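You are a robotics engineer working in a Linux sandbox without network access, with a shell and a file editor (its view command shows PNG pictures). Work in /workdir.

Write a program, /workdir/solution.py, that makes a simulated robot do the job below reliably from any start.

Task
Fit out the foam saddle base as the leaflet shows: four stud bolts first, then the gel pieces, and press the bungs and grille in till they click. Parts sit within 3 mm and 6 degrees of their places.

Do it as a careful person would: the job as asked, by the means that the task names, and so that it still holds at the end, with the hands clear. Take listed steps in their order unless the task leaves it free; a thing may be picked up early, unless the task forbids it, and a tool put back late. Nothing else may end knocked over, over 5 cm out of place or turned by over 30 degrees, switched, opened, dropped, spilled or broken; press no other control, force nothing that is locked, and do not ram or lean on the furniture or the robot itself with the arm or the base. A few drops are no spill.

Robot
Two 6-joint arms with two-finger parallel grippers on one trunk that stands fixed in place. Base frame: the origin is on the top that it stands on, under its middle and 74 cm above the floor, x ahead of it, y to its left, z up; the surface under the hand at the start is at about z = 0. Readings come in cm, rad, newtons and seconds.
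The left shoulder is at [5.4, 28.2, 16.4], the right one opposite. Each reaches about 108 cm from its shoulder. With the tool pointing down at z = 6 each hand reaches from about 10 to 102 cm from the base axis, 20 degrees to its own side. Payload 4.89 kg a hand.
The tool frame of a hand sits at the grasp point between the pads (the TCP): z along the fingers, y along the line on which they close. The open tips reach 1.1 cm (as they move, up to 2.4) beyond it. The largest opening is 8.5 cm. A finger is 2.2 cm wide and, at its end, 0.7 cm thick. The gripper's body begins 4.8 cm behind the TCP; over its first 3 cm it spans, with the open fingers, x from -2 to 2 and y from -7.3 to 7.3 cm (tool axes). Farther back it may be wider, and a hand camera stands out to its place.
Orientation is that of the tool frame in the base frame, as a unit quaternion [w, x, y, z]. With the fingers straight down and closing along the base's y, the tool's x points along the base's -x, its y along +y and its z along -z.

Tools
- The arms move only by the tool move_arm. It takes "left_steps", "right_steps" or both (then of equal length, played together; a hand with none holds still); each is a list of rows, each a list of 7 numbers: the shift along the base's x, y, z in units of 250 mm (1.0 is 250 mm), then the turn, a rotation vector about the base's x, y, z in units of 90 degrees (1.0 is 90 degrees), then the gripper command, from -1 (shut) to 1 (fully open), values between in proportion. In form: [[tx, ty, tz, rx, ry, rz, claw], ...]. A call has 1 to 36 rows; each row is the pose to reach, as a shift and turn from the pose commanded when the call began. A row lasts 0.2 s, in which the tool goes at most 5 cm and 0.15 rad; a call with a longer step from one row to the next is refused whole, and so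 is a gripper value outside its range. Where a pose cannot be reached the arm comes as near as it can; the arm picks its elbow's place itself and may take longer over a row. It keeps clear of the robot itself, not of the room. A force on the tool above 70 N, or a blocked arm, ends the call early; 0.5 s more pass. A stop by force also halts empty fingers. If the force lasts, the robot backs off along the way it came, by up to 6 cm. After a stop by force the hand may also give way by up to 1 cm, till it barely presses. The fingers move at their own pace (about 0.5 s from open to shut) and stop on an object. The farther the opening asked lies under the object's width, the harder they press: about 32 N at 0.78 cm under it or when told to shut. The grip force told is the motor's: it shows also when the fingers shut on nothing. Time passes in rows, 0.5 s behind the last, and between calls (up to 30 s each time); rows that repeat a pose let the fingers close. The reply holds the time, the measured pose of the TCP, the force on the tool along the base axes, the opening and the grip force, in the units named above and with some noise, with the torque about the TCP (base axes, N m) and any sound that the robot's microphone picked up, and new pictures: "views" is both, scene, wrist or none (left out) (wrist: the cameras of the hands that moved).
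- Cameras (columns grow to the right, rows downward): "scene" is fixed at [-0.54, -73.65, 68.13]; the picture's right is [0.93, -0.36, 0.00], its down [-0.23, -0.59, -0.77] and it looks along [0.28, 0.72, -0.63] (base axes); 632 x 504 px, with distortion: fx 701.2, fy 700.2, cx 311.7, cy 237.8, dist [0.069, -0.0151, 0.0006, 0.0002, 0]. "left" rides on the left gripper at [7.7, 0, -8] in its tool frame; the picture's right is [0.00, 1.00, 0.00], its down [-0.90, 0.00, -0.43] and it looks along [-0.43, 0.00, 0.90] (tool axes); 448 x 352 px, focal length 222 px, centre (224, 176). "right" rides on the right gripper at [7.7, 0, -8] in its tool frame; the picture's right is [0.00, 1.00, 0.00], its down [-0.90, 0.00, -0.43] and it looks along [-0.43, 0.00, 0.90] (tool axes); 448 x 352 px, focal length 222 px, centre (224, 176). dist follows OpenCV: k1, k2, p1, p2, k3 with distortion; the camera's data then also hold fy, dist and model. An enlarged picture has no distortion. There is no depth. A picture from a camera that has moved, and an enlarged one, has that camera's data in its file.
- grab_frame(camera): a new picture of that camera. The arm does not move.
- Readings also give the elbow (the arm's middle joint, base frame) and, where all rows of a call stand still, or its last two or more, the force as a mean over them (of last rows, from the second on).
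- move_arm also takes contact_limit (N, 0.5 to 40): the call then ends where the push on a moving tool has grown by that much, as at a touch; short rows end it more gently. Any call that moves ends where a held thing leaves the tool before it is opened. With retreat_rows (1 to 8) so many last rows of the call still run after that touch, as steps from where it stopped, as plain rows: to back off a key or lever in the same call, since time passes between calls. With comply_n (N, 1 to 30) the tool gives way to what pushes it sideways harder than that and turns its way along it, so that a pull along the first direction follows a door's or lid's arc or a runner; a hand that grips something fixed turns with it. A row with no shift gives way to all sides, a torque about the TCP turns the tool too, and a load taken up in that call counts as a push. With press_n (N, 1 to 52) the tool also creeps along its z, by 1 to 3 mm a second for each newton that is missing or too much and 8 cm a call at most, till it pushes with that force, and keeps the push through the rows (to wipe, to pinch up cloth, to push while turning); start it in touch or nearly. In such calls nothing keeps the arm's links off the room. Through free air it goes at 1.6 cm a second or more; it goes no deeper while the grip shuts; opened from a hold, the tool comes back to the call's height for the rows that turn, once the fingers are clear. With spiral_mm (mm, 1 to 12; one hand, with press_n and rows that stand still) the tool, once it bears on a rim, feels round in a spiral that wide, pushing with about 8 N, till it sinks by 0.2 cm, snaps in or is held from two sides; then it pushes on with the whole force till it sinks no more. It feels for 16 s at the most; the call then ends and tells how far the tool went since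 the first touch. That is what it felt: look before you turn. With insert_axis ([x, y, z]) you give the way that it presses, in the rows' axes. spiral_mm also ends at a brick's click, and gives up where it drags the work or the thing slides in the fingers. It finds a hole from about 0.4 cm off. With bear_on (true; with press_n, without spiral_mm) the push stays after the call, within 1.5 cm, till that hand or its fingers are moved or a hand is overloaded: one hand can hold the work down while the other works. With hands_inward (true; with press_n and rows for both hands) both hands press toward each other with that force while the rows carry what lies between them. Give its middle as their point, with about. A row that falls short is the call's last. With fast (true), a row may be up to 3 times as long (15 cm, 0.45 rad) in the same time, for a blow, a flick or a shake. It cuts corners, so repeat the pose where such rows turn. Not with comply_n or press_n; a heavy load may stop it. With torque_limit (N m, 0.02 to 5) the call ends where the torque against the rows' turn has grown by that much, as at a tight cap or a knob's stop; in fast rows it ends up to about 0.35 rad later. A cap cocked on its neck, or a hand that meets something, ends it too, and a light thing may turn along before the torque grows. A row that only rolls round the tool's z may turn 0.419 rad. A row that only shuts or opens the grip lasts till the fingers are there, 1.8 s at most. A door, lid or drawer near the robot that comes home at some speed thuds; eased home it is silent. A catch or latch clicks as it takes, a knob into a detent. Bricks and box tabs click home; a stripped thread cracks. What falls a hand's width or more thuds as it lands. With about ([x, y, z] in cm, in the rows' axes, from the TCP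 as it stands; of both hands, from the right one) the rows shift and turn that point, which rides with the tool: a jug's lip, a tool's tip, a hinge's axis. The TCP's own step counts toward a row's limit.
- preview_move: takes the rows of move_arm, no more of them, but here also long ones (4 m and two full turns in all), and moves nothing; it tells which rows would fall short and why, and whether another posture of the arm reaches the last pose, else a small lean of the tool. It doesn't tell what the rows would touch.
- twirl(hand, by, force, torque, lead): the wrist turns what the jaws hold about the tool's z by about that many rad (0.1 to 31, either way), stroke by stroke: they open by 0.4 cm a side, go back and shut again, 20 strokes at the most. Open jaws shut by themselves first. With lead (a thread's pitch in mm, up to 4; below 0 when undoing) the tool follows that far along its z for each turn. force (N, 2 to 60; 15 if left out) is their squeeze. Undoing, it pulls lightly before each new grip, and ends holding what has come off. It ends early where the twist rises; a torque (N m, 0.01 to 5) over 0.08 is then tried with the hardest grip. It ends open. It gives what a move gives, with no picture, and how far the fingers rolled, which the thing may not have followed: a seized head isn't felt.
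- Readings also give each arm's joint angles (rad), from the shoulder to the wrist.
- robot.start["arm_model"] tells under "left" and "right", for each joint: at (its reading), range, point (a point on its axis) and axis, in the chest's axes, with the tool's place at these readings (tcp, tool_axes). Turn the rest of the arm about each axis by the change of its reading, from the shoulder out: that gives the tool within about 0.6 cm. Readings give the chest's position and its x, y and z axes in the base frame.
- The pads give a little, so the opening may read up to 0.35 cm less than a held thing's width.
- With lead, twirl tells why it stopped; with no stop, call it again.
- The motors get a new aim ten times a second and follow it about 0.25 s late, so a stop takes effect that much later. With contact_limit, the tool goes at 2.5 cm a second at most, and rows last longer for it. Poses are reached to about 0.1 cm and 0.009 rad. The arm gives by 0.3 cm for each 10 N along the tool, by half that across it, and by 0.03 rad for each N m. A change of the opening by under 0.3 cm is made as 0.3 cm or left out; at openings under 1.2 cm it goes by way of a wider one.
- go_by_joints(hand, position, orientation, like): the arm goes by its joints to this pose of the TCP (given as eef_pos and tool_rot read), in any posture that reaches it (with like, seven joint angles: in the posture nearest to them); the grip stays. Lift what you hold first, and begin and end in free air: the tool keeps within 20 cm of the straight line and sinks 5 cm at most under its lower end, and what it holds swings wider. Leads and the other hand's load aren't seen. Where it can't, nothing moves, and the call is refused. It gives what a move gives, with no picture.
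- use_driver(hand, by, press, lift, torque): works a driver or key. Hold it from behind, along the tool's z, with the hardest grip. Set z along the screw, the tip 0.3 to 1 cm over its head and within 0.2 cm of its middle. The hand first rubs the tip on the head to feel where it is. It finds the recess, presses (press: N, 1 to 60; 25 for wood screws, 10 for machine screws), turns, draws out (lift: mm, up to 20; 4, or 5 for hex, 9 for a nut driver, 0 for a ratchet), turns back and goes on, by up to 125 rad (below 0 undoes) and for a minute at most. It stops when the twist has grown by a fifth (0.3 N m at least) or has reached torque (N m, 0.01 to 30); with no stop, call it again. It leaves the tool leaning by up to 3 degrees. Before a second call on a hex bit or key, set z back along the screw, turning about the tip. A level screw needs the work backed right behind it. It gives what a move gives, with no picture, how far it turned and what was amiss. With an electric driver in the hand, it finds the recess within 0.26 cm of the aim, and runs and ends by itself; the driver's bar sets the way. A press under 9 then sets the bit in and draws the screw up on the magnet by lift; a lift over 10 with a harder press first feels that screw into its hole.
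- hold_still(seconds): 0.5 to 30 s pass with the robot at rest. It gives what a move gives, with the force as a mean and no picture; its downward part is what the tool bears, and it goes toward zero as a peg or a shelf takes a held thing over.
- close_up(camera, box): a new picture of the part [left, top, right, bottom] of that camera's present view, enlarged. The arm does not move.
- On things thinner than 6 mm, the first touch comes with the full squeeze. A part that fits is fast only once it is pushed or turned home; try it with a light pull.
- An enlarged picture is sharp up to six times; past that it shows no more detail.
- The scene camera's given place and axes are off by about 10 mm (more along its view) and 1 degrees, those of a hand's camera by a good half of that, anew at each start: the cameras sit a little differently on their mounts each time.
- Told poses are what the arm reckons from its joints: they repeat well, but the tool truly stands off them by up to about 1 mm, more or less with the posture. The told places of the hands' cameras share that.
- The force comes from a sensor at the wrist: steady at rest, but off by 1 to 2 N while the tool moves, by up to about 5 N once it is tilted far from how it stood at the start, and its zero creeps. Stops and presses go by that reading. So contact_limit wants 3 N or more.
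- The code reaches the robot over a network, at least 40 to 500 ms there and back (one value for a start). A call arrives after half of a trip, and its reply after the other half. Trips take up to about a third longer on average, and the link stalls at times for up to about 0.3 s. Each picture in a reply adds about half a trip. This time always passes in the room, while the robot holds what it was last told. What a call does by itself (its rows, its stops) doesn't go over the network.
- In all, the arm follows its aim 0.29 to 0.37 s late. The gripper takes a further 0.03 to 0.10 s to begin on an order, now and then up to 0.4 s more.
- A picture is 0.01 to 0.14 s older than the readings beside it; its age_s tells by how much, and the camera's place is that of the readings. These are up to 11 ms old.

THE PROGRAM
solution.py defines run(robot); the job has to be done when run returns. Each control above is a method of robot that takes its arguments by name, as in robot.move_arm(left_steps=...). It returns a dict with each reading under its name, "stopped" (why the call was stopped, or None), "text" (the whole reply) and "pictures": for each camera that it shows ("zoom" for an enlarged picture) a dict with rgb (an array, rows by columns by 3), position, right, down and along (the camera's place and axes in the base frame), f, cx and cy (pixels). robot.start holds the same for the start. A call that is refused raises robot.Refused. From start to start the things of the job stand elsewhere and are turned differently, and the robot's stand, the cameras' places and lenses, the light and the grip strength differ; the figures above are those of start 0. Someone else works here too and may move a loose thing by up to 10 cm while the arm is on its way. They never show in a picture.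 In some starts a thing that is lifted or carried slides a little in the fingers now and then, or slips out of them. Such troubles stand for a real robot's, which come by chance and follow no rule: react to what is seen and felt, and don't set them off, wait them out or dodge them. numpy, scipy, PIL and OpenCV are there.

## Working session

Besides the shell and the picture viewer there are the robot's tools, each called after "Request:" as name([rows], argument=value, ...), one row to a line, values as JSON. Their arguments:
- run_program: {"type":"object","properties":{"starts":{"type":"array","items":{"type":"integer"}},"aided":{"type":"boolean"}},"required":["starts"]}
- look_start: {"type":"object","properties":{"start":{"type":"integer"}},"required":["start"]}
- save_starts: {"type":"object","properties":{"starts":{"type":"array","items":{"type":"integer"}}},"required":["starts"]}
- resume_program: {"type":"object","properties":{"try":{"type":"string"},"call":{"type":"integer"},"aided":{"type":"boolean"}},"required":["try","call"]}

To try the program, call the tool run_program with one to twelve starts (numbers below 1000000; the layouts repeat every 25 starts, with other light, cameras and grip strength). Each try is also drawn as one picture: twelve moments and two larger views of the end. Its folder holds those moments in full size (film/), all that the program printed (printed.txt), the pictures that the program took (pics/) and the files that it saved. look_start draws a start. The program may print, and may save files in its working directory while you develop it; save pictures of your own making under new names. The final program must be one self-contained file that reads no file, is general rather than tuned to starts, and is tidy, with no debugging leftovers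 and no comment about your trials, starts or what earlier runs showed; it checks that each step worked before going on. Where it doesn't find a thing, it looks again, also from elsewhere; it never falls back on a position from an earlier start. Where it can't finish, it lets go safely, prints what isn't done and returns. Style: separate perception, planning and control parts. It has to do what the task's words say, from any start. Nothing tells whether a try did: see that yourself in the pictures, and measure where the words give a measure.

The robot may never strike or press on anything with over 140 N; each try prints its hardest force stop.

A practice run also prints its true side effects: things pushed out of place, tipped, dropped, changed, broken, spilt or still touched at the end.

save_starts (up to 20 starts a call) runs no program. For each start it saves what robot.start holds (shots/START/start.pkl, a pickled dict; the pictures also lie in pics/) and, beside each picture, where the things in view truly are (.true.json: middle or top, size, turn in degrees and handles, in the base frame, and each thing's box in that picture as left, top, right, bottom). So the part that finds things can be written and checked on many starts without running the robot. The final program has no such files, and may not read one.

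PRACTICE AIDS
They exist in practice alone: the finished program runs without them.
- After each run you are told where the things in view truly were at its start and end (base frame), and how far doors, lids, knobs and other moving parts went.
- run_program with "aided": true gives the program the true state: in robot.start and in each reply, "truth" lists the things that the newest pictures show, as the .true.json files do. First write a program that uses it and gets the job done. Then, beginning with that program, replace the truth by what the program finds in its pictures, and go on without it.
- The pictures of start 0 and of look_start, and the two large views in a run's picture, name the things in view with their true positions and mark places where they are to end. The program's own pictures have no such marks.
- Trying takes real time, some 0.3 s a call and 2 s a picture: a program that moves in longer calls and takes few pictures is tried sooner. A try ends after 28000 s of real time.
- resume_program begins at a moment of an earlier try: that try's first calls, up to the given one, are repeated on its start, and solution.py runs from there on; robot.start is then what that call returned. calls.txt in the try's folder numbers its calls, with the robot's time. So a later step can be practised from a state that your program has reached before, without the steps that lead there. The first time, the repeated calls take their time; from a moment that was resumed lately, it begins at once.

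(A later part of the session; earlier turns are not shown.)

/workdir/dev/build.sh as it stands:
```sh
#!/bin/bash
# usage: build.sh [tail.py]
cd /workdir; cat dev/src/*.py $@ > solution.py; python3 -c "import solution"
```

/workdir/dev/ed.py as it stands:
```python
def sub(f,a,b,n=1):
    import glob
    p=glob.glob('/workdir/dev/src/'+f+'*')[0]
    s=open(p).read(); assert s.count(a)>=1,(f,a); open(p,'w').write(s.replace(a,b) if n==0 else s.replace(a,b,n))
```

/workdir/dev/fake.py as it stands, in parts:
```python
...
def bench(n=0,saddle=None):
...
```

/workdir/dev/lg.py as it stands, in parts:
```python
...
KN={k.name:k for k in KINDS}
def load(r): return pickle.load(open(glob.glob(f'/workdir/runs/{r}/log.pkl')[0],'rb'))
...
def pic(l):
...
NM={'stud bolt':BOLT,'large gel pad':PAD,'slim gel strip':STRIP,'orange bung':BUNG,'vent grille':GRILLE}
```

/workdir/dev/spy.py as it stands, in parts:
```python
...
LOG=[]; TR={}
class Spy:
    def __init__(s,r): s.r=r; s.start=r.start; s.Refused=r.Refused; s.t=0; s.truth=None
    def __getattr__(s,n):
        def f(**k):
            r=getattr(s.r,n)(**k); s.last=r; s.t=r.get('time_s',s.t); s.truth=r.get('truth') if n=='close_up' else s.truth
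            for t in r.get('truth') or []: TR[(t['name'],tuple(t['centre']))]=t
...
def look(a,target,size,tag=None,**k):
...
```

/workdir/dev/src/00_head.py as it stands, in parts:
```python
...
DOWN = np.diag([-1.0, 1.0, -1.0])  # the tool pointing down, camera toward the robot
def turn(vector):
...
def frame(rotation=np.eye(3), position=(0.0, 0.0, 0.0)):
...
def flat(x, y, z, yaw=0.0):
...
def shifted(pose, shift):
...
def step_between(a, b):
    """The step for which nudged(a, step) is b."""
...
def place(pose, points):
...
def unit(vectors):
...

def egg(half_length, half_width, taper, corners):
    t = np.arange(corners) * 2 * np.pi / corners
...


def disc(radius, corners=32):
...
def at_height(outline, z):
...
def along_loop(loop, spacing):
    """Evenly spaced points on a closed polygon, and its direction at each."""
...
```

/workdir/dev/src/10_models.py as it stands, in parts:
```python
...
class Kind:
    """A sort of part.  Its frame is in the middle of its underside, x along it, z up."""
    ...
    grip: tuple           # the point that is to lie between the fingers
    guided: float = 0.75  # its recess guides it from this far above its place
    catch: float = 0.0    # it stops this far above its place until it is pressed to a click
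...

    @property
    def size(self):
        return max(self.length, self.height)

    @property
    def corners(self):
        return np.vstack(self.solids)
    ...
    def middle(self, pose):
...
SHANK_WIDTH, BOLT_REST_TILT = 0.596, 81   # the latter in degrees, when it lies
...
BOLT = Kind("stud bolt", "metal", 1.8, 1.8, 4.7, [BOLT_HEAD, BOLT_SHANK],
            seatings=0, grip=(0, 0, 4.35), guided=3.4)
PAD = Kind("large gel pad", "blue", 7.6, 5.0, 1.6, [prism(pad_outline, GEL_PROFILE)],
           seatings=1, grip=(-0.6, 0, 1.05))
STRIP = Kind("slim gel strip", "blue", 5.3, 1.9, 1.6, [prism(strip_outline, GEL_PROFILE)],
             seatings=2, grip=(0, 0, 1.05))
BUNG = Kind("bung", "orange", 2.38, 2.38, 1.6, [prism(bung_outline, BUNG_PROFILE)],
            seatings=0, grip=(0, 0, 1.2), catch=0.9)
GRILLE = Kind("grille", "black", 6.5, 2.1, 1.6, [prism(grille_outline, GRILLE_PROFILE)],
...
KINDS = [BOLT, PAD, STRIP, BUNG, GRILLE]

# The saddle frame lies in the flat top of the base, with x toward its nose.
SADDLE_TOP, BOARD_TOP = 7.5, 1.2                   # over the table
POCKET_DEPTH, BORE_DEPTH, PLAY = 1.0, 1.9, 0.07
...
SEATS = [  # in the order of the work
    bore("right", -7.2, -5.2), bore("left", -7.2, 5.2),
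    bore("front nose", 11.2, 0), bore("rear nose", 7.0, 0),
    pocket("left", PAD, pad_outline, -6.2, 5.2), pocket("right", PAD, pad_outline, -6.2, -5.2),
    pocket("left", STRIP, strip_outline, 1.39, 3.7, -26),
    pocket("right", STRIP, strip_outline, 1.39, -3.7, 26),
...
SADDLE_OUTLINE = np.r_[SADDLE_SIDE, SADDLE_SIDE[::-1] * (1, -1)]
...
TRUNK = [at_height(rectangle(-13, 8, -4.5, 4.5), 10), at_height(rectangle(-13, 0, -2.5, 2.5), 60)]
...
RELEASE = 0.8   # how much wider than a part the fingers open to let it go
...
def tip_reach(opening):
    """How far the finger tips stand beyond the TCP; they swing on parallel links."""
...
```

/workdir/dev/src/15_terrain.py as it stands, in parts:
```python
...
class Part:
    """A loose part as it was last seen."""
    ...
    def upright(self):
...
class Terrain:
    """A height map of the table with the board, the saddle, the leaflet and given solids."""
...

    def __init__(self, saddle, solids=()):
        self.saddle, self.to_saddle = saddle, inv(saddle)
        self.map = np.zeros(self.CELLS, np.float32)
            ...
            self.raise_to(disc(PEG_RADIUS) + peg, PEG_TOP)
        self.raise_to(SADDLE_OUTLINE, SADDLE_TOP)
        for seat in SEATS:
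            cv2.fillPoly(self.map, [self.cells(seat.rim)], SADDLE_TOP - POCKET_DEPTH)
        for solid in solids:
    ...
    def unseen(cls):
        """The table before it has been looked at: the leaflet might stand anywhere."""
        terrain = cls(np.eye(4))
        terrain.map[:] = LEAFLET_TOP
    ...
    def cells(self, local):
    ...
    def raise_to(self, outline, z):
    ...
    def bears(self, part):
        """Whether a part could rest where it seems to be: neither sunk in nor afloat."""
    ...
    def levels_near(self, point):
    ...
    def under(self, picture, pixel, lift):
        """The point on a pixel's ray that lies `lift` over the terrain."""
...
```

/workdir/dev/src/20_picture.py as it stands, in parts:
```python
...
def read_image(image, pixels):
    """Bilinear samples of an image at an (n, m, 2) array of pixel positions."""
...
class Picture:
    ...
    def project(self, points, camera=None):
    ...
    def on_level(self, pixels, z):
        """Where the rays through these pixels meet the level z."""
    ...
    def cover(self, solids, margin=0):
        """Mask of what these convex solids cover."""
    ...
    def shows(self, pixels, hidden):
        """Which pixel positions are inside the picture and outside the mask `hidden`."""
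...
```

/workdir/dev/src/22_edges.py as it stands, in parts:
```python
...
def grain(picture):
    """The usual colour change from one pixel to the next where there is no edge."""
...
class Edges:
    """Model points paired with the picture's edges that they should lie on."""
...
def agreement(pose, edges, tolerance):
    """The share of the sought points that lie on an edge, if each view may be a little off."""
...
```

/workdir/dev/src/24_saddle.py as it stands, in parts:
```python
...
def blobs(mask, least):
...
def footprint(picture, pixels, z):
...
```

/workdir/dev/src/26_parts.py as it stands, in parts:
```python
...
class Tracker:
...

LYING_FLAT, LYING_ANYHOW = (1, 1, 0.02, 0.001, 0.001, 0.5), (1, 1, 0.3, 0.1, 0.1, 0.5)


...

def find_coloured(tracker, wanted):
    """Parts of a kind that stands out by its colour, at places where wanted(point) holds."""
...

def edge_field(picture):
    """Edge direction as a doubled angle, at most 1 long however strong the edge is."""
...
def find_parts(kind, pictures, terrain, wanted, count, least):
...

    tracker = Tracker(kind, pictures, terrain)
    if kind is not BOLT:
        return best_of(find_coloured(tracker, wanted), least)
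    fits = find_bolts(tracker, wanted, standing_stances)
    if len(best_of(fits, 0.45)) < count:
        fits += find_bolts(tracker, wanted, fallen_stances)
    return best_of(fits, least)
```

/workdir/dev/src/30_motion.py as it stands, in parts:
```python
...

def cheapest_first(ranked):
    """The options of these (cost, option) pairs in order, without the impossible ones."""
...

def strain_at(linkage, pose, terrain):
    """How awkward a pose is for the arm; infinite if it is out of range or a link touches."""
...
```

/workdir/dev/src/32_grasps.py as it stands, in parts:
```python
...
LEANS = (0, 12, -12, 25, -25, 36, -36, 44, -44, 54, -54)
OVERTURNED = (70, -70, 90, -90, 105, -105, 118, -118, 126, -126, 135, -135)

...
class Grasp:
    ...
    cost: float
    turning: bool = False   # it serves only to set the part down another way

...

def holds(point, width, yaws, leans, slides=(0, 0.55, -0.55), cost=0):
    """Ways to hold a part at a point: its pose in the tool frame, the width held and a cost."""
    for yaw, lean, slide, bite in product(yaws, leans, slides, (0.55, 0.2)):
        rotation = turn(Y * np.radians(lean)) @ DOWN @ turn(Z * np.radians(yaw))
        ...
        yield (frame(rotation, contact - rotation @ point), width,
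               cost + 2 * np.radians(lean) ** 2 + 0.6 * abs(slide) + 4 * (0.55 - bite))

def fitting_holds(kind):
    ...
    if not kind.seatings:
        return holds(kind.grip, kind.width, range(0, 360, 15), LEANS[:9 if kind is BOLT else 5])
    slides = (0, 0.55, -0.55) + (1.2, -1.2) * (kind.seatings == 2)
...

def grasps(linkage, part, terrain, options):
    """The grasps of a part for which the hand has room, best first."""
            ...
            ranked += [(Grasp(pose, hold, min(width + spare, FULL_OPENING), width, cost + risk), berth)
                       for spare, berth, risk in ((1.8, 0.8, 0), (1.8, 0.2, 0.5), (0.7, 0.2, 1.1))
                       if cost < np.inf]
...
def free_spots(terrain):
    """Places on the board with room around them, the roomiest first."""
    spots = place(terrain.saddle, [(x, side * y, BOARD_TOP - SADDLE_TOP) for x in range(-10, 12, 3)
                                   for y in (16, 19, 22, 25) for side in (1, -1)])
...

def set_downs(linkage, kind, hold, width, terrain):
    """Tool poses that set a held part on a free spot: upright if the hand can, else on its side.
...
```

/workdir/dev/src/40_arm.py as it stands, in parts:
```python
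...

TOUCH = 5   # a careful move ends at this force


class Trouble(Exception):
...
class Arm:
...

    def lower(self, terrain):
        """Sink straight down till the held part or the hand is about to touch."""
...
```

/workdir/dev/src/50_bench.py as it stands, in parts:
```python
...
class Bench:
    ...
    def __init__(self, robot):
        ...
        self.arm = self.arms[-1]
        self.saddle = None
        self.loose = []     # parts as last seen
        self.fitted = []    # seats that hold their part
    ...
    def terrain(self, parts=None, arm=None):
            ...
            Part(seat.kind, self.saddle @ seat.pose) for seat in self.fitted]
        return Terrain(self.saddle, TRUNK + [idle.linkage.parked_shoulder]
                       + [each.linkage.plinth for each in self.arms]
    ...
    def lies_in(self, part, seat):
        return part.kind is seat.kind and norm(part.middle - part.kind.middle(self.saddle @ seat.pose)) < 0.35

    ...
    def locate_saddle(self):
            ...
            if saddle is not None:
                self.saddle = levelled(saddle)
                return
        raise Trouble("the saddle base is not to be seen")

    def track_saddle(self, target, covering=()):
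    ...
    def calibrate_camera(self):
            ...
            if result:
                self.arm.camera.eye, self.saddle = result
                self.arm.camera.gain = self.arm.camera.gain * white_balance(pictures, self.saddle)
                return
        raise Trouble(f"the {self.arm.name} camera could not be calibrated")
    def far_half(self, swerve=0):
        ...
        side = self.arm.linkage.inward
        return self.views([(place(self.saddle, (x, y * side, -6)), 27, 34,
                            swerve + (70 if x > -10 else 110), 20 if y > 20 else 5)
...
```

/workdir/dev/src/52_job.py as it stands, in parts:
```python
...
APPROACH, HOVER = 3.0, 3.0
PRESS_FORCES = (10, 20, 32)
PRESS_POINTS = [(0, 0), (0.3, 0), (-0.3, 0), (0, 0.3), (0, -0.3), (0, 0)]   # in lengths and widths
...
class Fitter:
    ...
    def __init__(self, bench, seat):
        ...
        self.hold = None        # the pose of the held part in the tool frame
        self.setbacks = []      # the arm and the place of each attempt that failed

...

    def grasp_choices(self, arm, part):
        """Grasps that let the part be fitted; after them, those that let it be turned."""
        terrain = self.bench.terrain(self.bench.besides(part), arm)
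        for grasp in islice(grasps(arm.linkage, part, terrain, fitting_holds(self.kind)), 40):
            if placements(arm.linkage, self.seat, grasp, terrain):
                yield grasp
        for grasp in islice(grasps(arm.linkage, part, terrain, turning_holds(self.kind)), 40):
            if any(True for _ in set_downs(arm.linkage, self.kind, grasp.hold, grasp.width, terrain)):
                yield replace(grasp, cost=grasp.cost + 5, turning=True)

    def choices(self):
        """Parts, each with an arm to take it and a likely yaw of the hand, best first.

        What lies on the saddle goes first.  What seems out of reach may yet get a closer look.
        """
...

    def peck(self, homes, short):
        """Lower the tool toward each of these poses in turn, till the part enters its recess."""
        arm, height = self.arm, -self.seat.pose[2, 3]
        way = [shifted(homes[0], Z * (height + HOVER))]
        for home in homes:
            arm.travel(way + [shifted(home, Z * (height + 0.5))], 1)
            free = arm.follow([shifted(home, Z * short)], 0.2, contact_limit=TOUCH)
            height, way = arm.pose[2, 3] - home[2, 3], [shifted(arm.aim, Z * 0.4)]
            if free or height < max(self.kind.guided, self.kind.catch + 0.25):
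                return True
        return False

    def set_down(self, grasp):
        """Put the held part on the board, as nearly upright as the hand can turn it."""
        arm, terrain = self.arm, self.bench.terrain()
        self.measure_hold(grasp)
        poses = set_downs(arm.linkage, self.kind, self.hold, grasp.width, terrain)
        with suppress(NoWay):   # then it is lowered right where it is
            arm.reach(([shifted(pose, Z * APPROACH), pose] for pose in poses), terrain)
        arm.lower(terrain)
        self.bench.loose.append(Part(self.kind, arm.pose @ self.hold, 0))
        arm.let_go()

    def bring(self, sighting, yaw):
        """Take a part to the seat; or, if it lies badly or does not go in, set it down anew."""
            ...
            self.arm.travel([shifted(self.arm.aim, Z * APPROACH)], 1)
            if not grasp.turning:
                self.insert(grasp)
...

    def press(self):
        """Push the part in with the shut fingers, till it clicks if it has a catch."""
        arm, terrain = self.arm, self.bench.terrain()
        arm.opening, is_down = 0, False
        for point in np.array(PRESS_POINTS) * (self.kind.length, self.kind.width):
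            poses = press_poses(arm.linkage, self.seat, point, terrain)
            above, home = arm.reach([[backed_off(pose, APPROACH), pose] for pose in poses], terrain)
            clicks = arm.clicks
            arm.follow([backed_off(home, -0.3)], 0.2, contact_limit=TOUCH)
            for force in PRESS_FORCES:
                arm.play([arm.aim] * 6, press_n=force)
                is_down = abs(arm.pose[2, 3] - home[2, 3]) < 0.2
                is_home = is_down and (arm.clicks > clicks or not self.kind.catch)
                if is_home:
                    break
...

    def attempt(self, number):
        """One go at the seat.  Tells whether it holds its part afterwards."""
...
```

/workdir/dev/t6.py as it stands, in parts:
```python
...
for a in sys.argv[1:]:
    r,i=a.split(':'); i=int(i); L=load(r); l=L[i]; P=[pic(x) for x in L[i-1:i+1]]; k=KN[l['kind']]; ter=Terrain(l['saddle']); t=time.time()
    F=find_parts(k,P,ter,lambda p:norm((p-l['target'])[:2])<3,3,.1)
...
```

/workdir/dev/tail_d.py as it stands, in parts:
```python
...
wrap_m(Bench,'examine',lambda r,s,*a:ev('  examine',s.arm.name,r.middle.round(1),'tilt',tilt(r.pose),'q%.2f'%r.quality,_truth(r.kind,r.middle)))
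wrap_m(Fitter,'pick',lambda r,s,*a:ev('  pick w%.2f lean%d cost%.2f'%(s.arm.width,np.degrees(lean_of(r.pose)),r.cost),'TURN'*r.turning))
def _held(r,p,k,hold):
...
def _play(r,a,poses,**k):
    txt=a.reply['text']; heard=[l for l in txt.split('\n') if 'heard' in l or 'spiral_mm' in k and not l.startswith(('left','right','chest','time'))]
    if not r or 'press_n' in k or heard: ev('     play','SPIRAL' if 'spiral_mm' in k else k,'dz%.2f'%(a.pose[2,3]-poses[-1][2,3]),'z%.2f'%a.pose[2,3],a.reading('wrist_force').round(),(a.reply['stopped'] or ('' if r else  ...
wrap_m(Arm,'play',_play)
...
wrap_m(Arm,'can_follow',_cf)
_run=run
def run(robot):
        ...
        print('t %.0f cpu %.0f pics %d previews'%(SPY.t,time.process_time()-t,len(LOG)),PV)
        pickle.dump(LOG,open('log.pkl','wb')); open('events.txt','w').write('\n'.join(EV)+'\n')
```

```bash
cd /workdir && cat > /tmp/e.py <<'E'
import sys;sys.path[:0]=['/workdir/dev']
from ed import sub
sub('10','''    guided: float = 0.75 ''','''    bites: tuple = (0.55, 0.2)   # how far the finger tips may reach past that point
    guided: float = 0.75 ''')
sub('10','grip=(0, 0, 1.2), catch=0.9)','grip=(0, 0, 1.35), bites=(0.3,), guided=0.2, catch=0.9)')
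sub('32','def holds(point, width, yaws, leans, slides=(0, 0.55, -0.55), cost=0):','def holds(point, width, yaws, leans, slides=(0, 0.55, -0.55), bites=Kind.bites, cost=0):')
sub('32','slides, (0.55, 0.2)):','slides, bites):')
sub('32','4 * (0.55 - bite)','4 * (bites[0] - bite)')
sub('32','LEANS[:9 if kind is BOLT else 5])','LEANS[:9 if kind is BOLT else 3],\n                     bites=kind.bites)')
s=open('dev/spy.py').read()
s=s.replace("s.t=0; s.truth=None","s.t=0; s.truth=None; s.n=0").replace("s.last=r;","s.last=r; s.n+=1;")
open('dev/spy.py','w').write(s)
s=open('dev/tail_d.py').read()
s=s.replace("_run=run","""SNAP={}
def _snap(f,n):
    b=f.bench; ev('  -- call',SPY.n)
    SNAP[SPY.n]=dict(cams=[(a.camera.mount.tolist(),a.camera.eye.tolist(),a.camera.gain.tolist()) for a in b.arms],arm=b.arms.index(b.arm),saddle=b.saddle.tolist(),fitted=[SEATS.index(s) for s in b.fitted],loose=[(KINDS.index(p.kind),p.pose.tolist(),float(p.quality)) for p in b.loose])
wrap_m(Fitter,'attempt',before=_snap)
_run=run""").replace("pickle.dump(LOG,","pickle.dump(SNAP,open('snap.pkl','wb')); pickle.dump(LOG,")
open('dev/tail_d.py','w').write(s)
E
python3 /tmp/e.py
cat > dev/tail_r.py <<'E'
_binit=Bench.__init__
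def _init(b,robot):
    robot.n=STATE.get('call',0)
    st=dict(robot.start); st.update(robot.hold_still(seconds=.5)); st['pictures']={n:robot.grab_frame(camera=n)['pictures'][n] for n in ('left','right')}
    robot.start=st; _binit(b,robot)
    for a,c in zip(b.arms,STATE['cams']): a.camera.mount,a.camera.eye,a.camera.gain=map(np.array,c); a.opening=a.width
    b.arm=b.arms[STATE['arm']]; b.saddle=np.array(STATE['saddle']); b.fitted=[SEATS[i] for i in STATE['fitted']]
    b.loose=[Part(KINDS[k],np.array(p),q) for k,p,q in STATE['loose']]
Bench.__init__=_init; Bench.prepare=lambda b:None
E
cat > dev/resume.sh <<'E'
#!/bin/bash
# resume.sh RUN CALL [more tails]
cd /workdir; python3 -c "
import pickle; s=pickle.load(open('runs/$1/snap.pkl','rb'))[$2]; s['call']=$2; open('dev/state.py','w').write('STATE=%r\n'%s)"
shift; shift; dev/build.sh dev/spy.py dev/tail_d.py dev/state.py dev/tail_r.py $@
E
chmod +x dev/resume.sh; dev/build.sh; grep -E " 52[3-8]\.[0-9] s" runs/019_start107/calls.txt
cat > /tmp/t.py <<'E'
import sys;sys.path[:0]=['/workdir/dev']
from lg import *
L=load('019_start107')
cams=[[next(l for l in L[::-1] if l['hand']==h)[k].tolist() for k in ('mount','eye','gain')] for h in ('left','right')]
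s=dict(cams=cams,arm=0,saddle=L[71]['saddle'].tolist(),fitted=list(range(8)),loose=[(3,flat(31.5,17,1.2).tolist(),.8),(3,flat(31.5,26.9,1.2).tolist(),.8),(4,flat(40,17,1.2,.26).tolist(),.8)])
open('dev/state.py','w').write('STATE=%r\n'%s)
E
python3 /tmp/t.py
cat > dev/tail_e.py <<'E'
def _peck(self,homes,short):
    arm=self.arm; home=homes[0]; arm.travel([shifted(home,Z*4),shifted(home,Z*1.4)],1)
    def show(t): print(t,'h %.2f'%(arm.pose[2,3]-home[2,3]),arm.reading('wrist_force').round(1),'w',arm.width,'clicks',arm.clicks)
    show('short %.2f'%short)
    if self.seat is SEATS[8]:
        for h in (1,.8,.6,.4,.2,.1,.3,.5,.7,.9,1.1,1.4):
            arm.play([shifted(home,Z*h)]*4); show(h)
        print('slide',step_between(self.hold,inv(arm.pose)@fit_held(arm.look(self.kind.middle(arm.pose@self.hold),5),self.kind,self.hold).pose))
    arm.follow([shifted(home,Z*short)],.2,contact_limit=TOUCH); show('touch')
    c=arm.clicks
    for f in (10,15,20,32):
        arm.play([arm.aim]*6,press_n=f,insert_axis=[0,0,-1]); show('P%d'%f)
        if arm.clicks>c: break
    arm.play([arm.aim]*6,press_n=2,insert_axis=[0,0,-1]); show('P2'); arm.aim=arm.pose
    return True
Fitter.peck=_peck
def _run(robot):
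    b=Bench(robot)
    for s in SEATS[8:10]: Fitter(b,s).fit()
E
dev/build.sh dev/spy.py dev/tail_d.py dev/state.py dev/tail_r.py dev/tail_e.py
```

```text
315 524.6 s move_arm
316 526.9 s move_arm
317 528.5 s preview_move
```

Request:
resume_program(try="019_start107", call=316, aided=true)

```text
start 107: the program ran to its end; ended at 807 s after 153 calls; force stops 0; side effects: none; picture: runs/020_start107/film.png
truly, at the start (base frame, cm): stud bolt middle [19.0, 19.0, 3.6], turned -90.0 degrees; stud bolt middle [10.1, 24.9, 2.4], turned -10.0 degrees; stud bolt middle [24.0, 19.0, 3.6], turned -90.0 degrees; stud bolt middle [24.0, 24.0, 3.6], turned -90.0 degrees; large gel pad middle [12.0, -10.4, 0.8], turned -177.0 degrees; large gel pad middle [26.1, -35.0, 0.8], turned -155.0 degrees; slim gel strip middle [42.3, -19.2, 2.0], turned 27.0 degrees; slim gel strip middle [32.0, -22.0, 2.0], turned -102.0 degrees; orange bung middle [31.5, 17.0, 2.0], turned -90.0 degrees; orange bung middle [31.5, 26.9, 2.0], turned -76.0 degrees; vent grille middle [40.0, 17.0, 2.0], turned -75.0 degrees; gel leaflet middle [58.0, 1.5, 13.3], turned -91.0 degrees; yellow cloth middle [32.6, 48.2, 1.8], its own corners [[21.0, 44.4, 0.1], [30.1, 47.7, 0.1], [44.4, 57.6, 0.1], [33.7, 43.6, 5.5]], 21% lying open; foam saddle base middle [31.2, 0.0, 5.2], turned -90.0 degrees
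truly, at the end (base frame, cm): large gel pad middle [23.8, -5.1, 7.3], turned -92.0 degrees; large gel pad middle [24.1, 5.3, 7.3], turned -92.0 degrees; slim gel strip middle [31.4, -3.8, 7.3], turned 114.0 degrees; slim gel strip middle [31.6, 3.6, 7.3], turned -118.0 degrees; orange bung middle [41.3, -0.4, 7.3], turned 176.0 degrees; orange bung middle [37.1, -0.3, 7.3], turned -180.0 degrees; vent grille middle [40.1, 16.9, 2.0], turned -75.0 degrees; foam saddle base middle [31.5, -0.1, 5.2], turned -92.0 degrees; gel work board middle [30.6, -0.1, 2.3], turned -90.0 degrees; gel leaflet middle [58.0, 1.5, 13.3], turned -91.0 degrees
short 0.01 h 1.45 [0.2 0.1 0.4] w 2.31 clicks 0
1 h 1.04 [-0.1 -0.1  0.3] w 2.31 clicks 0
0.8 h 0.95 [-1.1  0.6  3.9] w 2.31 clicks 0
0.6 h 0.95 [-1.5  1.2  8.1] w 2.31 clicks 0
0.4 h 0.94 [-2.7  2.2 12.3] w 2.31 clicks 0
0.2 h 0.51 [-0.8  0.   7.2] w 2.31 clicks 0
0.1 h 0.48 [-0.8  0.8  8. ] w 2.31 clicks 0
0.3 h 0.48 [0.  0.  3.5] w 2.31 clicks 0
0.5 h 0.55 [ 0.4 -0.1 -0.8] w 2.31 clicks 0
0.7 h 0.77 [0.  0.8 1. ] w 2.31 clicks 0
0.9 h 0.90 [ 0.3  0.2 -0.1] w 2.31 clicks 0
1.1 h 1.08 [-0.2  0.4 -0.1] w 2.31 clicks 0
1.4 h 1.38 [-0.4  0.  -0.2] w 2.31 clicks 0
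slide [-0.12  0.11 -0.01 -0.01  0.01  0.01]
touch h 0.53 [ 0.5 -0.4 -0.5] w 2.31 clicks 0
P10 h 0.40 [-2.4  2.1  9.7] w 2.31 clicks 0
P15 h -0.03 [-3.6  2.8 15.6] w 2.31 clicks 1
P2 h -0.03 [ 0.  -0.2  0.7] w 2.31 clicks 1
short 0.15 h 1.41 [0.4 0.5 1.2] w 2.31 clicks 1
touch h 0.88 [-0.1  0.3  1.4] w 2.31 clicks 1
P10 h 0.87 [-1.2  3.1 10.8] w 2.31 clicks 1
P15 h 0.33 [-1.7  7.9 12.8] w 2.31 clicks 1
P20 h 0.05 [-3.   9.3 20.1] w 2.31 clicks 2
P2 h 0.05 [0.2 4.9 2.7] w 2.31 clicks 2
t 807 cpu 4 pics 13 previews [0, 22]
```

```bash
cd /workdir
cat > /tmp/e.py <<'E'
import sys;sys.path[:0]=['/workdir/dev']
from ed import sub
def cut(f,a,b,new):
    import glob
    p=glob.glob('/workdir/dev/src/'+f+'*')[0]; s=open(p).read(); i=s.index(a); j=s.index(b,i) if b else len(s); open(p,'w').write(s[:i]+new+s[j:])
open('/workdir/dev/ed.py','a').write('''
def cut(f,a,b,new):
    import glob
    p=glob.glob('/workdir/dev/src/'+f+'*')[0]; s=open(p).read(); i=s.index(a); j=s.index(b,i) if b else len(s); open(p,'w').write(s[:i]+new+s[j:])
''')
# pressing
sub('40','''TOUCH = 5   # a careful move ends at this force
''','''TOUCH = 5        # a careful move ends at this force
ARM_GIVE = 0.07  # the arm springs back by less than this for each newton
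''')
sub('40','''    def lower(self''','''    def push(self, pose, force):
        """Sink toward a pose, and on, till the tool presses with this force.

        Returns how far above the pose the tool then stands.
        """
        self.follow([shifted(pose, -Z * force * ARM_GIVE)], 0.2, settle=1, contact_limit=force)
        return self.pose[2, 3] - pose[2, 3]

    def lower(self''')
sub('52','PRESS_FORCES = (10, 20, 32)','GEL_PRESS, CATCH_PRESS = 8, 26')
cut('52','    def peck(self','    def set_down','''    def peck(self, homes, short):
        """Lower the tool toward each of these poses in turn, till the part enters its recess.

        A part that meets its catch at the very mouth would tip over if it were let go there,
        so it is pressed through at once.
        """
        arm, height = self.arm, -self.seat.pose[2, 3]
        way = [shifted(homes[0], Z * (height + HOVER))]
        for home in homes:
            arm.travel(way + [shifted(home, Z * (height + 0.5))], 1)
            if self.kind.catch > self.kind.guided:
                if arm.push(home, CATCH_PRESS) < self.kind.guided and not self.clicked:
                    raise Trouble("the part goes in without a click")
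                entered = self.clicked
            else:
                free = arm.follow([shifted(home, Z * short)], 0.2, contact_limit=TOUCH)
                height = arm.pose[2, 3] - home[2, 3]
                entered = free or height < self.kind.guided
            if entered:
                return True
            way = [shifted(home, Z * (height + 0.5))]
        return False

''')
cut('52','    def press(self','    def attempt','''    def press(self):
        """Push the part down with the shut fingers.  Tells whether it is home then."""
        arm, terrain = self.arm, self.bench.terrain()
        arm.opening = 0
        for point in np.array(PRESS_POINTS) * (self.kind.length, self.kind.width):
            poses = press_poses(arm.linkage, self.seat, point, terrain)
            above, home = arm.reach([[backed_off(pose, APPROACH), pose] for pose in poses], terrain)
            height = arm.push(home, CATCH_PRESS if self.kind.catch else GEL_PRESS)
            arm.travel([above], 1.5)
            if abs(height) < 0.2 and (self.clicked or not self.kind.catch):
                return True
        return False

''')
sub('52','''
    def grasp_choices(''','''
    @property
    def clicked(self):
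        return self.bench.clicks > self.earlier_clicks

    def grasp_choices(''')
sub('52','''        self.setbacks = [] ''','''        self.earlier_clicks = bench.clicks
        self.setbacks = [] ''')
sub('50','''    @property
    def empty_seats''','''    @property
    def clicks(self):
        return sum(arm.clicks for arm in self.arms)

    @property
    def empty_seats''')
# board pose
sub('15','''    def __init__(self, saddle, solids=()):
        self.saddle, self.to_saddle = saddle, inv(saddle)''','''    def __init__(self, board, saddle, solids=()):
        self.board, self.to_board, self.saddle = board, inv(board), saddle''')
sub('15','''        self.raise_to(SADDLE_OUTLINE, SADDLE_TOP)
        for seat in SEATS:
            cv2.fillPoly(self.map, [self.cells(seat.rim)], SADDLE_TOP - POCKET_DEPTH)''','''        crept = self.to_board @ saddle
        self.raise_to(place(crept, at_height(SADDLE_OUTLINE, 0)), SADDLE_TOP)
        for seat in SEATS:
            cv2.fillPoly(self.map, [self.cells(place(crept, seat.rim))], SADDLE_TOP - POCKET_DEPTH)''')
sub('15','self.to_saddle','self.to_board',0)
sub('15','cls(np.eye(4))','cls(np.eye(4), np.eye(4))')
sub('32','spots = place(terrain.saddle,','spots = place(terrain.board,')
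sub('50','return Terrain(self.saddle, TRUNK','return Terrain(self.board, self.saddle, TRUNK')
sub('50','''        self.saddle = None
''','''        self.board = self.saddle = None
''')
sub('50','''                self.saddle = levelled(saddle)
''','''                self.saddle = levelled(saddle)
                if self.board is None or norm((self.saddle - self.board)[:3, 3]) > 1:
                    self.board = self.saddle
''')
sub('50','''                self.arm.camera.eye, self.saddle = result
''','''                self.arm.camera.eye, self.saddle = result
                self.board = self.saddle
''')
sub('50','place(self.saddle, (x, y * side, -6))','place(self.board, (x, y * side, -6))')
sub('10','''# The saddle frame lies in the flat top of the base, with x toward its nose.
''','''# The saddle frame lies in the flat top of the base, with x toward its nose.  The board frame
# is where the saddle frame is as long as the base lies midway between the board's pegs.
''')
# rescue grasps
cut('32','def holds(','def grasps(','''def spins(degrees):
    return [turn(Z * np.radians(angle)) for angle in degrees]


def holds(point, width, ways, leans, slides=SLIDES[:3], bites=Kind.bites, cost=0):
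    """Ways to hold a part at a point: its pose in the tool frame, the width held and a cost."""
    for way, lean, slide, bite in product(ways, np.radians(leans), slides, bites):
        rotation = turn(Y * lean) @ DOWN @ way
        contact = np.array([slide, 0, tip_reach(width) - bite])
        yield (frame(rotation, contact - rotation @ point), width,
               cost + 2 * lean ** 2 + 0.6 * abs(slide) + 4 * (bites[0] - bite))


def fitting_holds(kind):
    """The holds in which a part can be put into its seat."""
    if not kind.seatings:
        return holds(kind.grip, kind.width, spins(range(0, 360, 15)),
                     LEANS[:9 if kind is BOLT else 3], bites=kind.bites)
    slides = SLIDES[:3 if kind is PAD else 5]
    return chain(holds(kind.grip, kind.width, spins((0, 180)), LEANS[:5], slides),
                 holds(Z * kind.grip[2], kind.length, spins((90, 270)), LEANS[:5], cost=1.5))


def turning_holds(kind, leans=LEANS + OVERTURNED):
    """The holds in which a part can be turned toward upright."""
    ways = spins((90, 270) if kind.seatings else range(0, 360, 30))
    if kind is BOLT:
        return chain(holds(kind.grip, kind.width, ways, leans),
                     holds(Z * kind.height / 2, SHANK_WIDTH, ways, leans, cost=5))
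    return holds(Z * kind.height / 2, kind.length, ways, leans)


def rescue_holds(kind):
    """Any holds by which a part can be lifted out of a tight spot."""
    middle, leans = Z * kind.height / 2, range(-180, 180, 12)
    if kind is BOLT:
        across = [(kind.grip, kind.width, spins((0, 30, -30))), (Z, SHANK_WIDTH, spins([0]))]
    else:
        across = [(middle, kind.width, spins([0])), (middle, kind.length, spins([90])),
                  (middle, kind.height, [turn(X * np.pi / 2)])]
    for point, width, ways in across:
        yield from holds(point, width, ways, leans, SLIDES, (0.2, -0.35) if width > 1 else (0.15,))


''')
sub('32','''OVERTURNED =''','''SLIDES = (0, 0.55, -0.55, 1.2, -1.2)
OVERTURNED =''')
sub('32','((1.8, 0.8, 0), (1.8, 0.2, 0.5), (0.7, 0.2, 1.1))','OPENINGS')
sub('32','''SLIDES = (''','''OPENINGS = [(1.8, 0.8, 0), (1.8, 0.2, 0.5), (0.7, 0.2, 1.1), (0.4, 0.1, 3)]   # spare, berth, cost
SLIDES = (''')
cut('32','def set_downs(',None,'''def turned_attitudes(kind, hold):
    """Attitudes of the hand that set a held part down upright if they can, else on its side.

    The part may be let go at a slant from which it drops the right way, so each attitude
    comes with the one in which the part would be at rest.
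    """
    pitch = np.arctan2(hold[0, 2], -hold[2, 2])
    rests = [(0, 2), (BOLT_REST_TILT, 15)] if kind is BOLT else [(0, 70 if kind is PAD else 35), (90, 10)]
    for (tilt, slant), most in product(np.radians(rests), np.radians((54, 47, 43, 39, 34, 25))):
        wanted = pitch - np.copysign(tilt, pitch)
        lean = np.clip(wanted, -most, most)
        if abs(lean - wanted) <= slant and abs(hold[1, 2]) < 0.5:
            yield turn(Y * lean) @ DOWN, turn(Y * wanted) @ DOWN


def set_downs(linkage, kind, grasp, attitudes, terrain):
    """Tool poses that set a held part on a free spot from which it can be taken again."""
    shape, spots = hand_points(grasp.width + RELEASE), free_spots(terrain)[:16]
    for pair, spot, way in product(attitudes, spots, spins(range(0, 360, 30))):
        held, rested = (resting_on(kind, about_middle(kind, way @ each @ grasp.hold[:3, :3], spot), BOARD_TOP)
                        for each in pair)
        pose, part = held @ inv(grasp.hold), Part(kind, rested)
        room = room_for_hand(pose, shape, terrain, 0.8)
        again = fitting_holds(kind) if part.upright else turning_holds(kind)
        if (room > -0.3 and strain_at(linkage, pose, terrain) < 0.5
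                and next(grasps(linkage, part, terrain, again), None)):
            yield shifted(pose, Z * max(-room, 0))


''')
cut('52','    def grasp_choices(','    def choices(','''    def grasp_choices(self, arm, part):
        """Grasps that let the part be fitted; after them, those that let it be turned or moved."""
        kind, linkage, terrain = self.kind, arm.linkage, self.bench.terrain(self.bench.besides(part), arm)
        for grasp in islice(grasps(linkage, part, terrain, fitting_holds(kind)), 40):
            if placements(linkage, self.seat, grasp, terrain):
                yield grasp
        for grasp in islice(grasps(linkage, part, terrain, turning_holds(kind)), 40):
            poses = set_downs(linkage, kind, grasp, turned_attitudes(kind, grasp.hold), terrain)
            if next(poses, None) is not None:
                yield replace(grasp, cost=grasp.cost + 5, fitting=False)
        for grasp in islice(grasps(linkage, part, terrain, rescue_holds(kind)), 20):
            yield replace(grasp, cost=20, fitting=False)

''')
sub('32','    turning: bool = False   # it serves only to set the part down another way','    fitting: bool = True    # else it serves only to set the part down anew')
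sub('52','if not grasp.turning:','if grasp.fitting:')
sub('52','''        poses = set_downs(arm.linkage, self.kind, self.hold, grasp.width, terrain)
''','''        attitudes = [*turned_attitudes(self.kind, self.hold), [grasp.pose[:3, :3]] * 2]
        poses = set_downs(arm.linkage, self.kind, replace(grasp, hold=self.hold), attitudes, terrain)
''')
sub('50','''        return part.kind is seat.kind and norm(part.middle - part.kind.middle(self.saddle @ seat.pose)) < 0.35''','''        offset = part.middle - part.kind.middle(self.saddle @ seat.pose)
        return part.kind is seat.kind and part.upright and norm(offset) < 0.35''')
s=open('dev/tail_d.py').read().replace("'TURN'*r.turning","'TURN'*(not r.fitting)").replace("if not r or 'press_n' in k or heard","if not r or heard"); open('dev/tail_d.py','w').write(s)
E
python3 /tmp/e.py; dev/build.sh; sed -i "s/Terrain(l\['saddle'\])/Terrain(l['saddle'],l['saddle'])/" dev/t6.py
cat > dev/t9.py <<'E'
from lg import *
# crispness of the underside ring on whichever end faces up, for all examine records
def crisp(p,kind,pose):
    ring=kind.corners[kind.corners[:,2]==0]
    inner=cv2.erode(p.cover([place(pose,kind.corners)]).astype(np.uint8),np.ones((11,11)))>0
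    pts,dirs=along_loop(ring,.1); px=p.project(place(pose,pts)); ah=unit(p.project(place(pose,pts+.01*dirs))-px); n=ah[:,::-1]*(-1,1); s=p.shows(px,p.fingers|~inner)
    hp=p.rgb-cv2.GaussianBlur(p.rgb,(0,0),2)
    return [Edges.search(p,hp,f*grain(p),3,pts[s],px[s],n[s]) for f in (1,1.5,2.5)]
for r in sorted(glob.glob('/workdir/runs/'+sys.argv[1])):
    r=r.split('/')[-1]; L=load(r); out=[]
    for i,l in enumerate(L):
        if l['tag']=='examine' and l.get('found') and KN[l['kind']] in (PAD,STRIP,BUNG):
            k=KN[l['kind']]; pose=l['found'][0][0]
            if pose[2,2]>0: pose=pose@frame(turn(X*np.pi),Z*k.height)
            T=min([t for t in l['truth'] or [] if NM.get(t['name']) is k],key=lambda t:norm(l['target']-t['centre']),default=None)
            E=[crisp(pic(x),k,pose) for x in L[i-1:i+1]]
            out.append('%s%d:%s'%(k.name[-3:],T['tilt'],'/'.join('%d'%(100*agreement(pose,e,1.0)) for e in zip(*E))))
    print(r[9:],*out)
E
python3 dev/t9.py '019_*'
```

```text
105 pad15:63/63/60 pad0:59/59/53 pad0:54/54/54 pad0:58/58/54 pad0:59/60/56 pad0:57/57/55 pad0:59/57/55 pad0:53/53/51 pad0:60/59/54 pad0:73/73/73 pad0:69/69/69 pad0:68/68/68 pad0:68/68/68
106 pad0:39/42/44 pad0:54/54/44 rip0:48/45/41 rip0:61/61/58 ung0:19/11/0 ung0:14/8/4
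107 pad0:66/67/71 pad0:74/74/73 rip0:54/54/55 rip0:55/55/55 ung0:13/9/2 ung0:14/11/3 ung59:14/8/0 ung67:19/11/0 ung67:31/26/8 ung67:34/26/2 ung67:37/30/6 ung67:17/12/0 ung67:14/7/0 ung67:16/8/0 ung67:54/41/2 ung67:14/3/1 ung67:5/1/0 ung67:40/21/1 ung67:34/30/13
108 pad10:78/78/78 pad0:54/54/48 pad0:56/56/56 rip0:70/70/69 rip0:63/60/57 ung0:15/11/1 ung0:20/12/0
109 pad0:50/49/49 pad0:46/46/43 rip0:56/56/56 rip23:21/13/9 ung0:17/15/1 ung0:13/7/0
110 pad0:67/67/67 pad14:61/59/54 rip0:63/63/63 rip0:56/54/53 ung0:17/11/2 ung0:10/6/0
111 pad0:71/71/77 pad0:59/58/51 rip0:48/50/49 rip0:67/67/62 ung0:19/7/0 ung92:58/58/58 ung180:84/81/73 ung0:13/2/0
112 pad19:92/92/92 pad0:78/78/76 pad19:85/85/85 rip0:54/54/49 rip0:62/62/62 ung0:20/11/0 ung0:17/10/3
114 pad0:69/69/68 pad14:86/86/86 rip0:65/63/59 rip0:58/56/53 ung0:12/7/0 ung0:18/13/0 ung128:9/2/1 ung127:59/63/64 ung92:86/86/82 ung0:19/14/1 ung0:17/8/0 ung13:17/7/0 ung92:91/91/89 ung92:31/27/19 ung92:86/86/84 ung92:83/81/77
115 pad0:68/68/68 pad0:74/74/72 rip0:62/62/62 rip0:66/66/66 ung0:21/9/2 ung0:18/12/2 ung25:27/12/0
116 pad0:72/72/72 pad11:50/49/59 rip0:59/59/59 rip0:45/45/44 ung0:17/11/0 ung0:17/11/0 ung180:66/59/52
18 pad0:77/77/77 pad0:64/64/64 rip0:66/66/65 rip17:55/54/46 ung0:23/16/11 ung0:15/13/5
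```

```bash
cd /workdir && python3 dev/t8.py 019_start112 48 49 54 65 66 68
```

```text
(no output)
```

View /tmp/a.png

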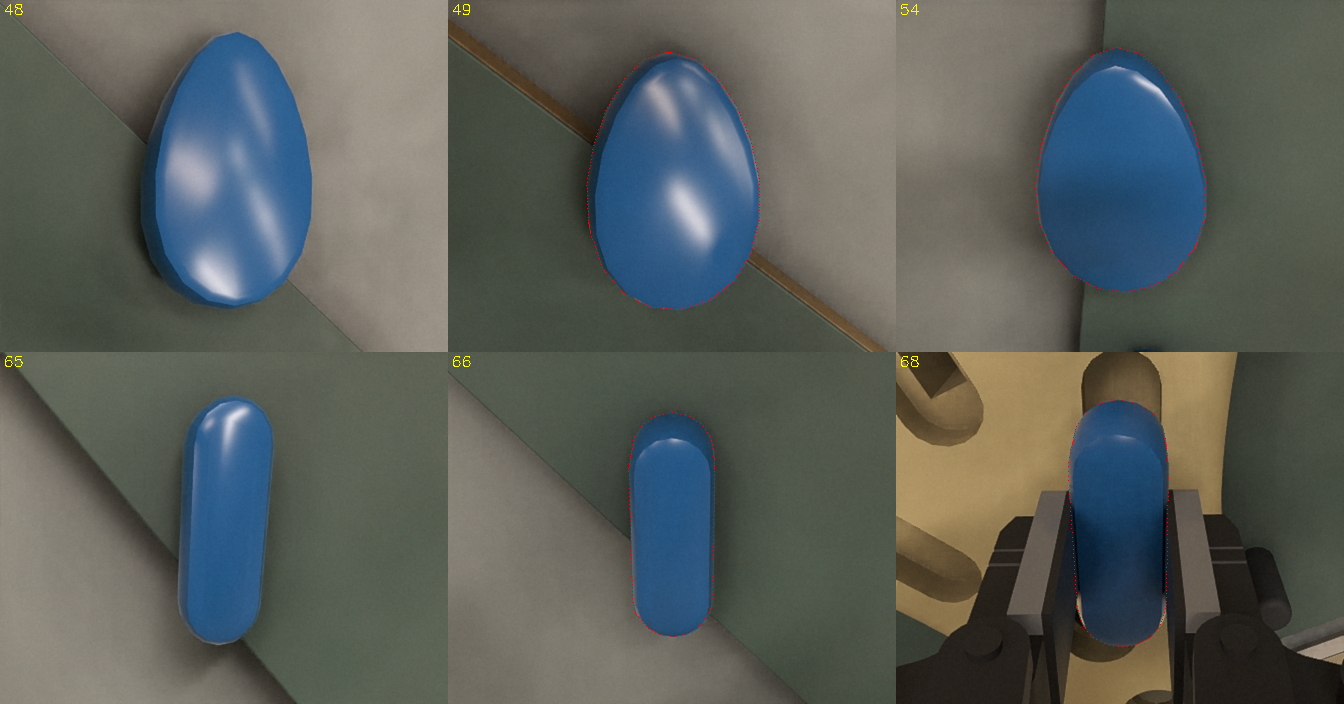

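```bash
cd /workdir && cat > /tmp/e.py <<'E'
import sys;sys.path[:0]=['/workdir/dev']
from ed import sub,cut
cut('26','def find_coloured(','def edge_field','''def lying_guesses(tracker, picture, pixels):
    """Poses, each with its slack, of a part that lies about flat and shows as this patch."""
    kind = tracker.kind
    z = tracker.terrain.under(picture, pixels.mean(0), kind.height / 2)[2]
    middle, yaw, length, width = footprint(picture, pixels, z)
    if not (-1.3 < length - kind.length < 2.2 and -1.2 < width - kind.width < 1.8):
        return []
    return product([resting_on(kind, about_middle(kind, rotation, middle), z - kind.height / 2)
                    for rotation in rest_turns(kind, yaw)], (LYING_FLAT, LYING_ASKEW))


def outline_match(tracker, shapes):
    """For each set of corners, how well the part's colour ends where their outline does."""
    ways, match = disc(1, 16), 0
    for picture, like in zip(tracker.pictures, tracker.likeness):
        pixels = picture.project(shapes)
        rim = np.take_along_axis(pixels, (pixels @ ways.T).argmax(1)[..., None], 1)
        for offset in (-0.5, -0.3, -0.15, 0.15, 0.3, 0.5):
            around = rim + ways * offset * picture.scale(shapes[0, 0])
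            match -= np.sign(offset) * read_image(like, around).sum(1)
    return match


def tumbled_guesses(tracker, picture, pixels):
    """The same for a part that may lean against something at any angle."""
    kind, terrain, guesses = tracker.kind, tracker.terrain, []
    centre = (pixels.min(0) + pixels.max(0)) / 2
    shapes = (kind.corners - Z * kind.height / 2) @ TUMBLES.transpose(0, 2, 1)
    for level in terrain.levels_near(terrain.under(picture, centre, kind.height)):
        middles = picture.on_level(centre, level - shapes[..., 2].min(1, keepdims=True))
        match = outline_match(tracker, shapes + middles[:, None])
        guesses += [(-match[i], about_middle(kind, TUMBLES[i], middles[i])) for i in np.argsort(-match)[:10]]
    return product([pose for pose in cheapest_first(guesses) if terrain.bears(Part(kind, pose))][:10], [TUMBLED])


def find_coloured(tracker, wanted, guesses):
    """Parts of a kind that stands out by its colour, at places where wanted(point) holds."""
    parts = []
    for picture, like in zip(tracker.pictures, tracker.likeness):
        scale = picture.table_scale
        brush = cv2.getStructuringElement(cv2.MORPH_ELLIPSE, (2 * int(0.2 * scale) + 1,) * 2)
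        for level in (0.5, 0.95, 0.15):
            mask = ((like > level) & ~picture.fingers).astype(np.uint8)
            mask = cv2.morphologyEx(mask, cv2.MORPH_CLOSE, brush)
            for pixels in blobs(cv2.morphologyEx(mask, cv2.MORPH_OPEN, brush), scale ** 2):
                middle = tracker.terrain.under(picture, pixels.mean(0), tracker.kind.height / 2)
                known = any(norm(middle - p.middle) < 1.8 and p.quality > 0.75 for p in parts)
                if wanted(middle) and not known:
                    parts += [tracker.fit(pose, slack, (0.6, 0.4, 0.3, 0.2), (0.2, 0.12, 0.08, 0.05))
                              for pose, slack in guesses(tracker, picture, pixels)]
    return parts


''')
sub('26','''LYING_FLAT, LYING_ANYHOW = (1, 1, 0.02, 0.001, 0.001, 0.5), (1, 1, 0.3, 0.1, 0.1, 0.5)
''','''LYING_FLAT = (1, 1, 0.02, 0.001, 0.001, 0.5)   # how far a fit may shift and turn from its guess
LYING_ASKEW = (1, 1, 0.3, 0.1, 0.1, 0.5)
TUMBLED = (1, 1, 1, 0.3, 0.3, 0.3)
TUMBLES = Rotation.random(1500, random_state=0).as_matrix()
''')
cut('26','    tracker = Tracker(kind, pictures, terrain)\n    if kind',None,'''    tracker = Tracker(kind, pictures, terrain)
    find, usual, unusual = ((find_bolts, standing_stances, fallen_stances) if kind is BOLT
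                            else (find_coloured, lying_guesses, tumbled_guesses))
    fits = find(tracker, wanted, usual)
    sure = best_of(fits, 0.45 if kind is BOLT else 2.7 * least)
    if len(sure) < count:
        fits += find(tracker, lambda point: wanted(point) and all(
            norm(point - part.middle) > 2 for part in sure), unusual)
    return best_of(fits, least)


''')
s=open('dev/src/30_motion.py').read(); a=s.index('def cheapest_first'); b=s.index('def strain_at'); f=s[a:b]
open('dev/src/30_motion.py','w').write(s[:a]+s[b:]); sub('00','def egg(',f+'def egg(')
E
python3 /tmp/e.py; dev/build.sh; python3 dev/t6.py 019_start114:90 019_start114:98 019_start114:138 019_start107:98 019_start112:49 019_start111:83
cat > dev/tail_s.py <<'E'
_bring=Fitter.bring
def bring(self,sighting,yaw):
    if getattr(self,'tossed',0) or RNG.random()>P_TOSS[KINDS.index(self.kind)]: return _bring(self,sighting,yaw)
    self.tossed=1; b=self.bench; arm=self.arm; flip=RNG.random()<P_FLIP[KINDS.index(self.kind)]; part=b.examine(sighting,yaw)
    if flip: self.grasp_choices=lambda arm,part:islice(grasps(arm.linkage,part,b.terrain(b.besides(part)),turning_holds(self.kind,(54,-54,44,-44))),10)
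    try: g=self.pick(part)
    finally: self.__dict__.pop('grasp_choices',None)
    arm.travel([shifted(arm.aim,Z*APPROACH)],1); T=b.terrain()
    def goals():
        for _ in range(200):
            if flip:
                pitch=np.arctan2(g.hold[0,2],-g.hold[2,2]); R=turn(Z*RNG.uniform(0,6.3))@turn(-Y*np.sign(pitch)*np.radians(RNG.uniform(80,100)))@DOWN
                at=free_spots(T)[RNG.integers(6)]+Z*RNG.uniform(7,10)
            else:
                R=turn(Z*RNG.uniform(-1,1))@arm.aim[:3,:3]
                at=place(b.saddle,np.r_[SADDLE_OUTLINE[RNG.integers(28)]*RNG.uniform(.75,1.1),RNG.uniform(2,3)+self.kind.height/2])
            p=frame(R,at-R@self.kind.middle(g.hold))
            if room_for_hand(p,hand_points(8.5),T,.8)>.5 and strain_at(arm.linkage,p,T)<1: yield p
    try: arm.go(goals(),T)
    except NoWay: return self.set_down(g)
    ev('  TOSS',flip,self.kind.middle(arm.pose@g.hold).round(1)); arm.unload(); arm.set_opening(8.5)
Fitter.bring=bring
ATTEMPTS=8
def _run(robot):
    global RNG
    RNG=np.random.default_rng(int(robot.start['pictures']['left']['rgb'].sum()))
    b=Bench(robot); b.prepare()
    for s in b.empty_seats:
        if SEATS.index(s) in SKIP: continue
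        try: Fitter(b,s).fit()
        except Trouble as e: print('FAILED',e)
E
echo 'P_TOSS=[0,1,1,.5,1]; P_FLIP=[0,.6,.7,0,.5]; SKIP=range(4)' > dev/tail_p.py;  dev/build.sh dev/spy.py dev/tail_d.py dev/tail_s.py dev/tail_p.py
```

```text
019_start114:90 1.1s ([41.8, 5.0, 7.9], 128) [(array([41.65,  5.22,  8.28]), 69, 0.45)]
019_start114:98 0.2s ([41.7, 4.8, 7.9], 127) [(array([41.57,  4.78,  7.86]), 125, 0.76)]
019_start114:138 1.1s ([41.6, 4.7, 8.2], 13) [(array([41.51,  4.91,  8.29]), 19, 0.69)]
019_start107:98 1.1s ([47.6, 4.6, 1.8], 67) [(array([47.51,  4.56,  1.86]), 69, 0.75)]
019_start112:49 1.2s ([18.6, -6.3, 1.8], 19) [(array([18.82, -6.36,  1.6 ]), 162, 0.75)]
019_start111:83 0.4s ([40.0, 0.4, 8.7], 92) [(array([40.06,  0.47,  8.67]), 89, 0.78)]
```

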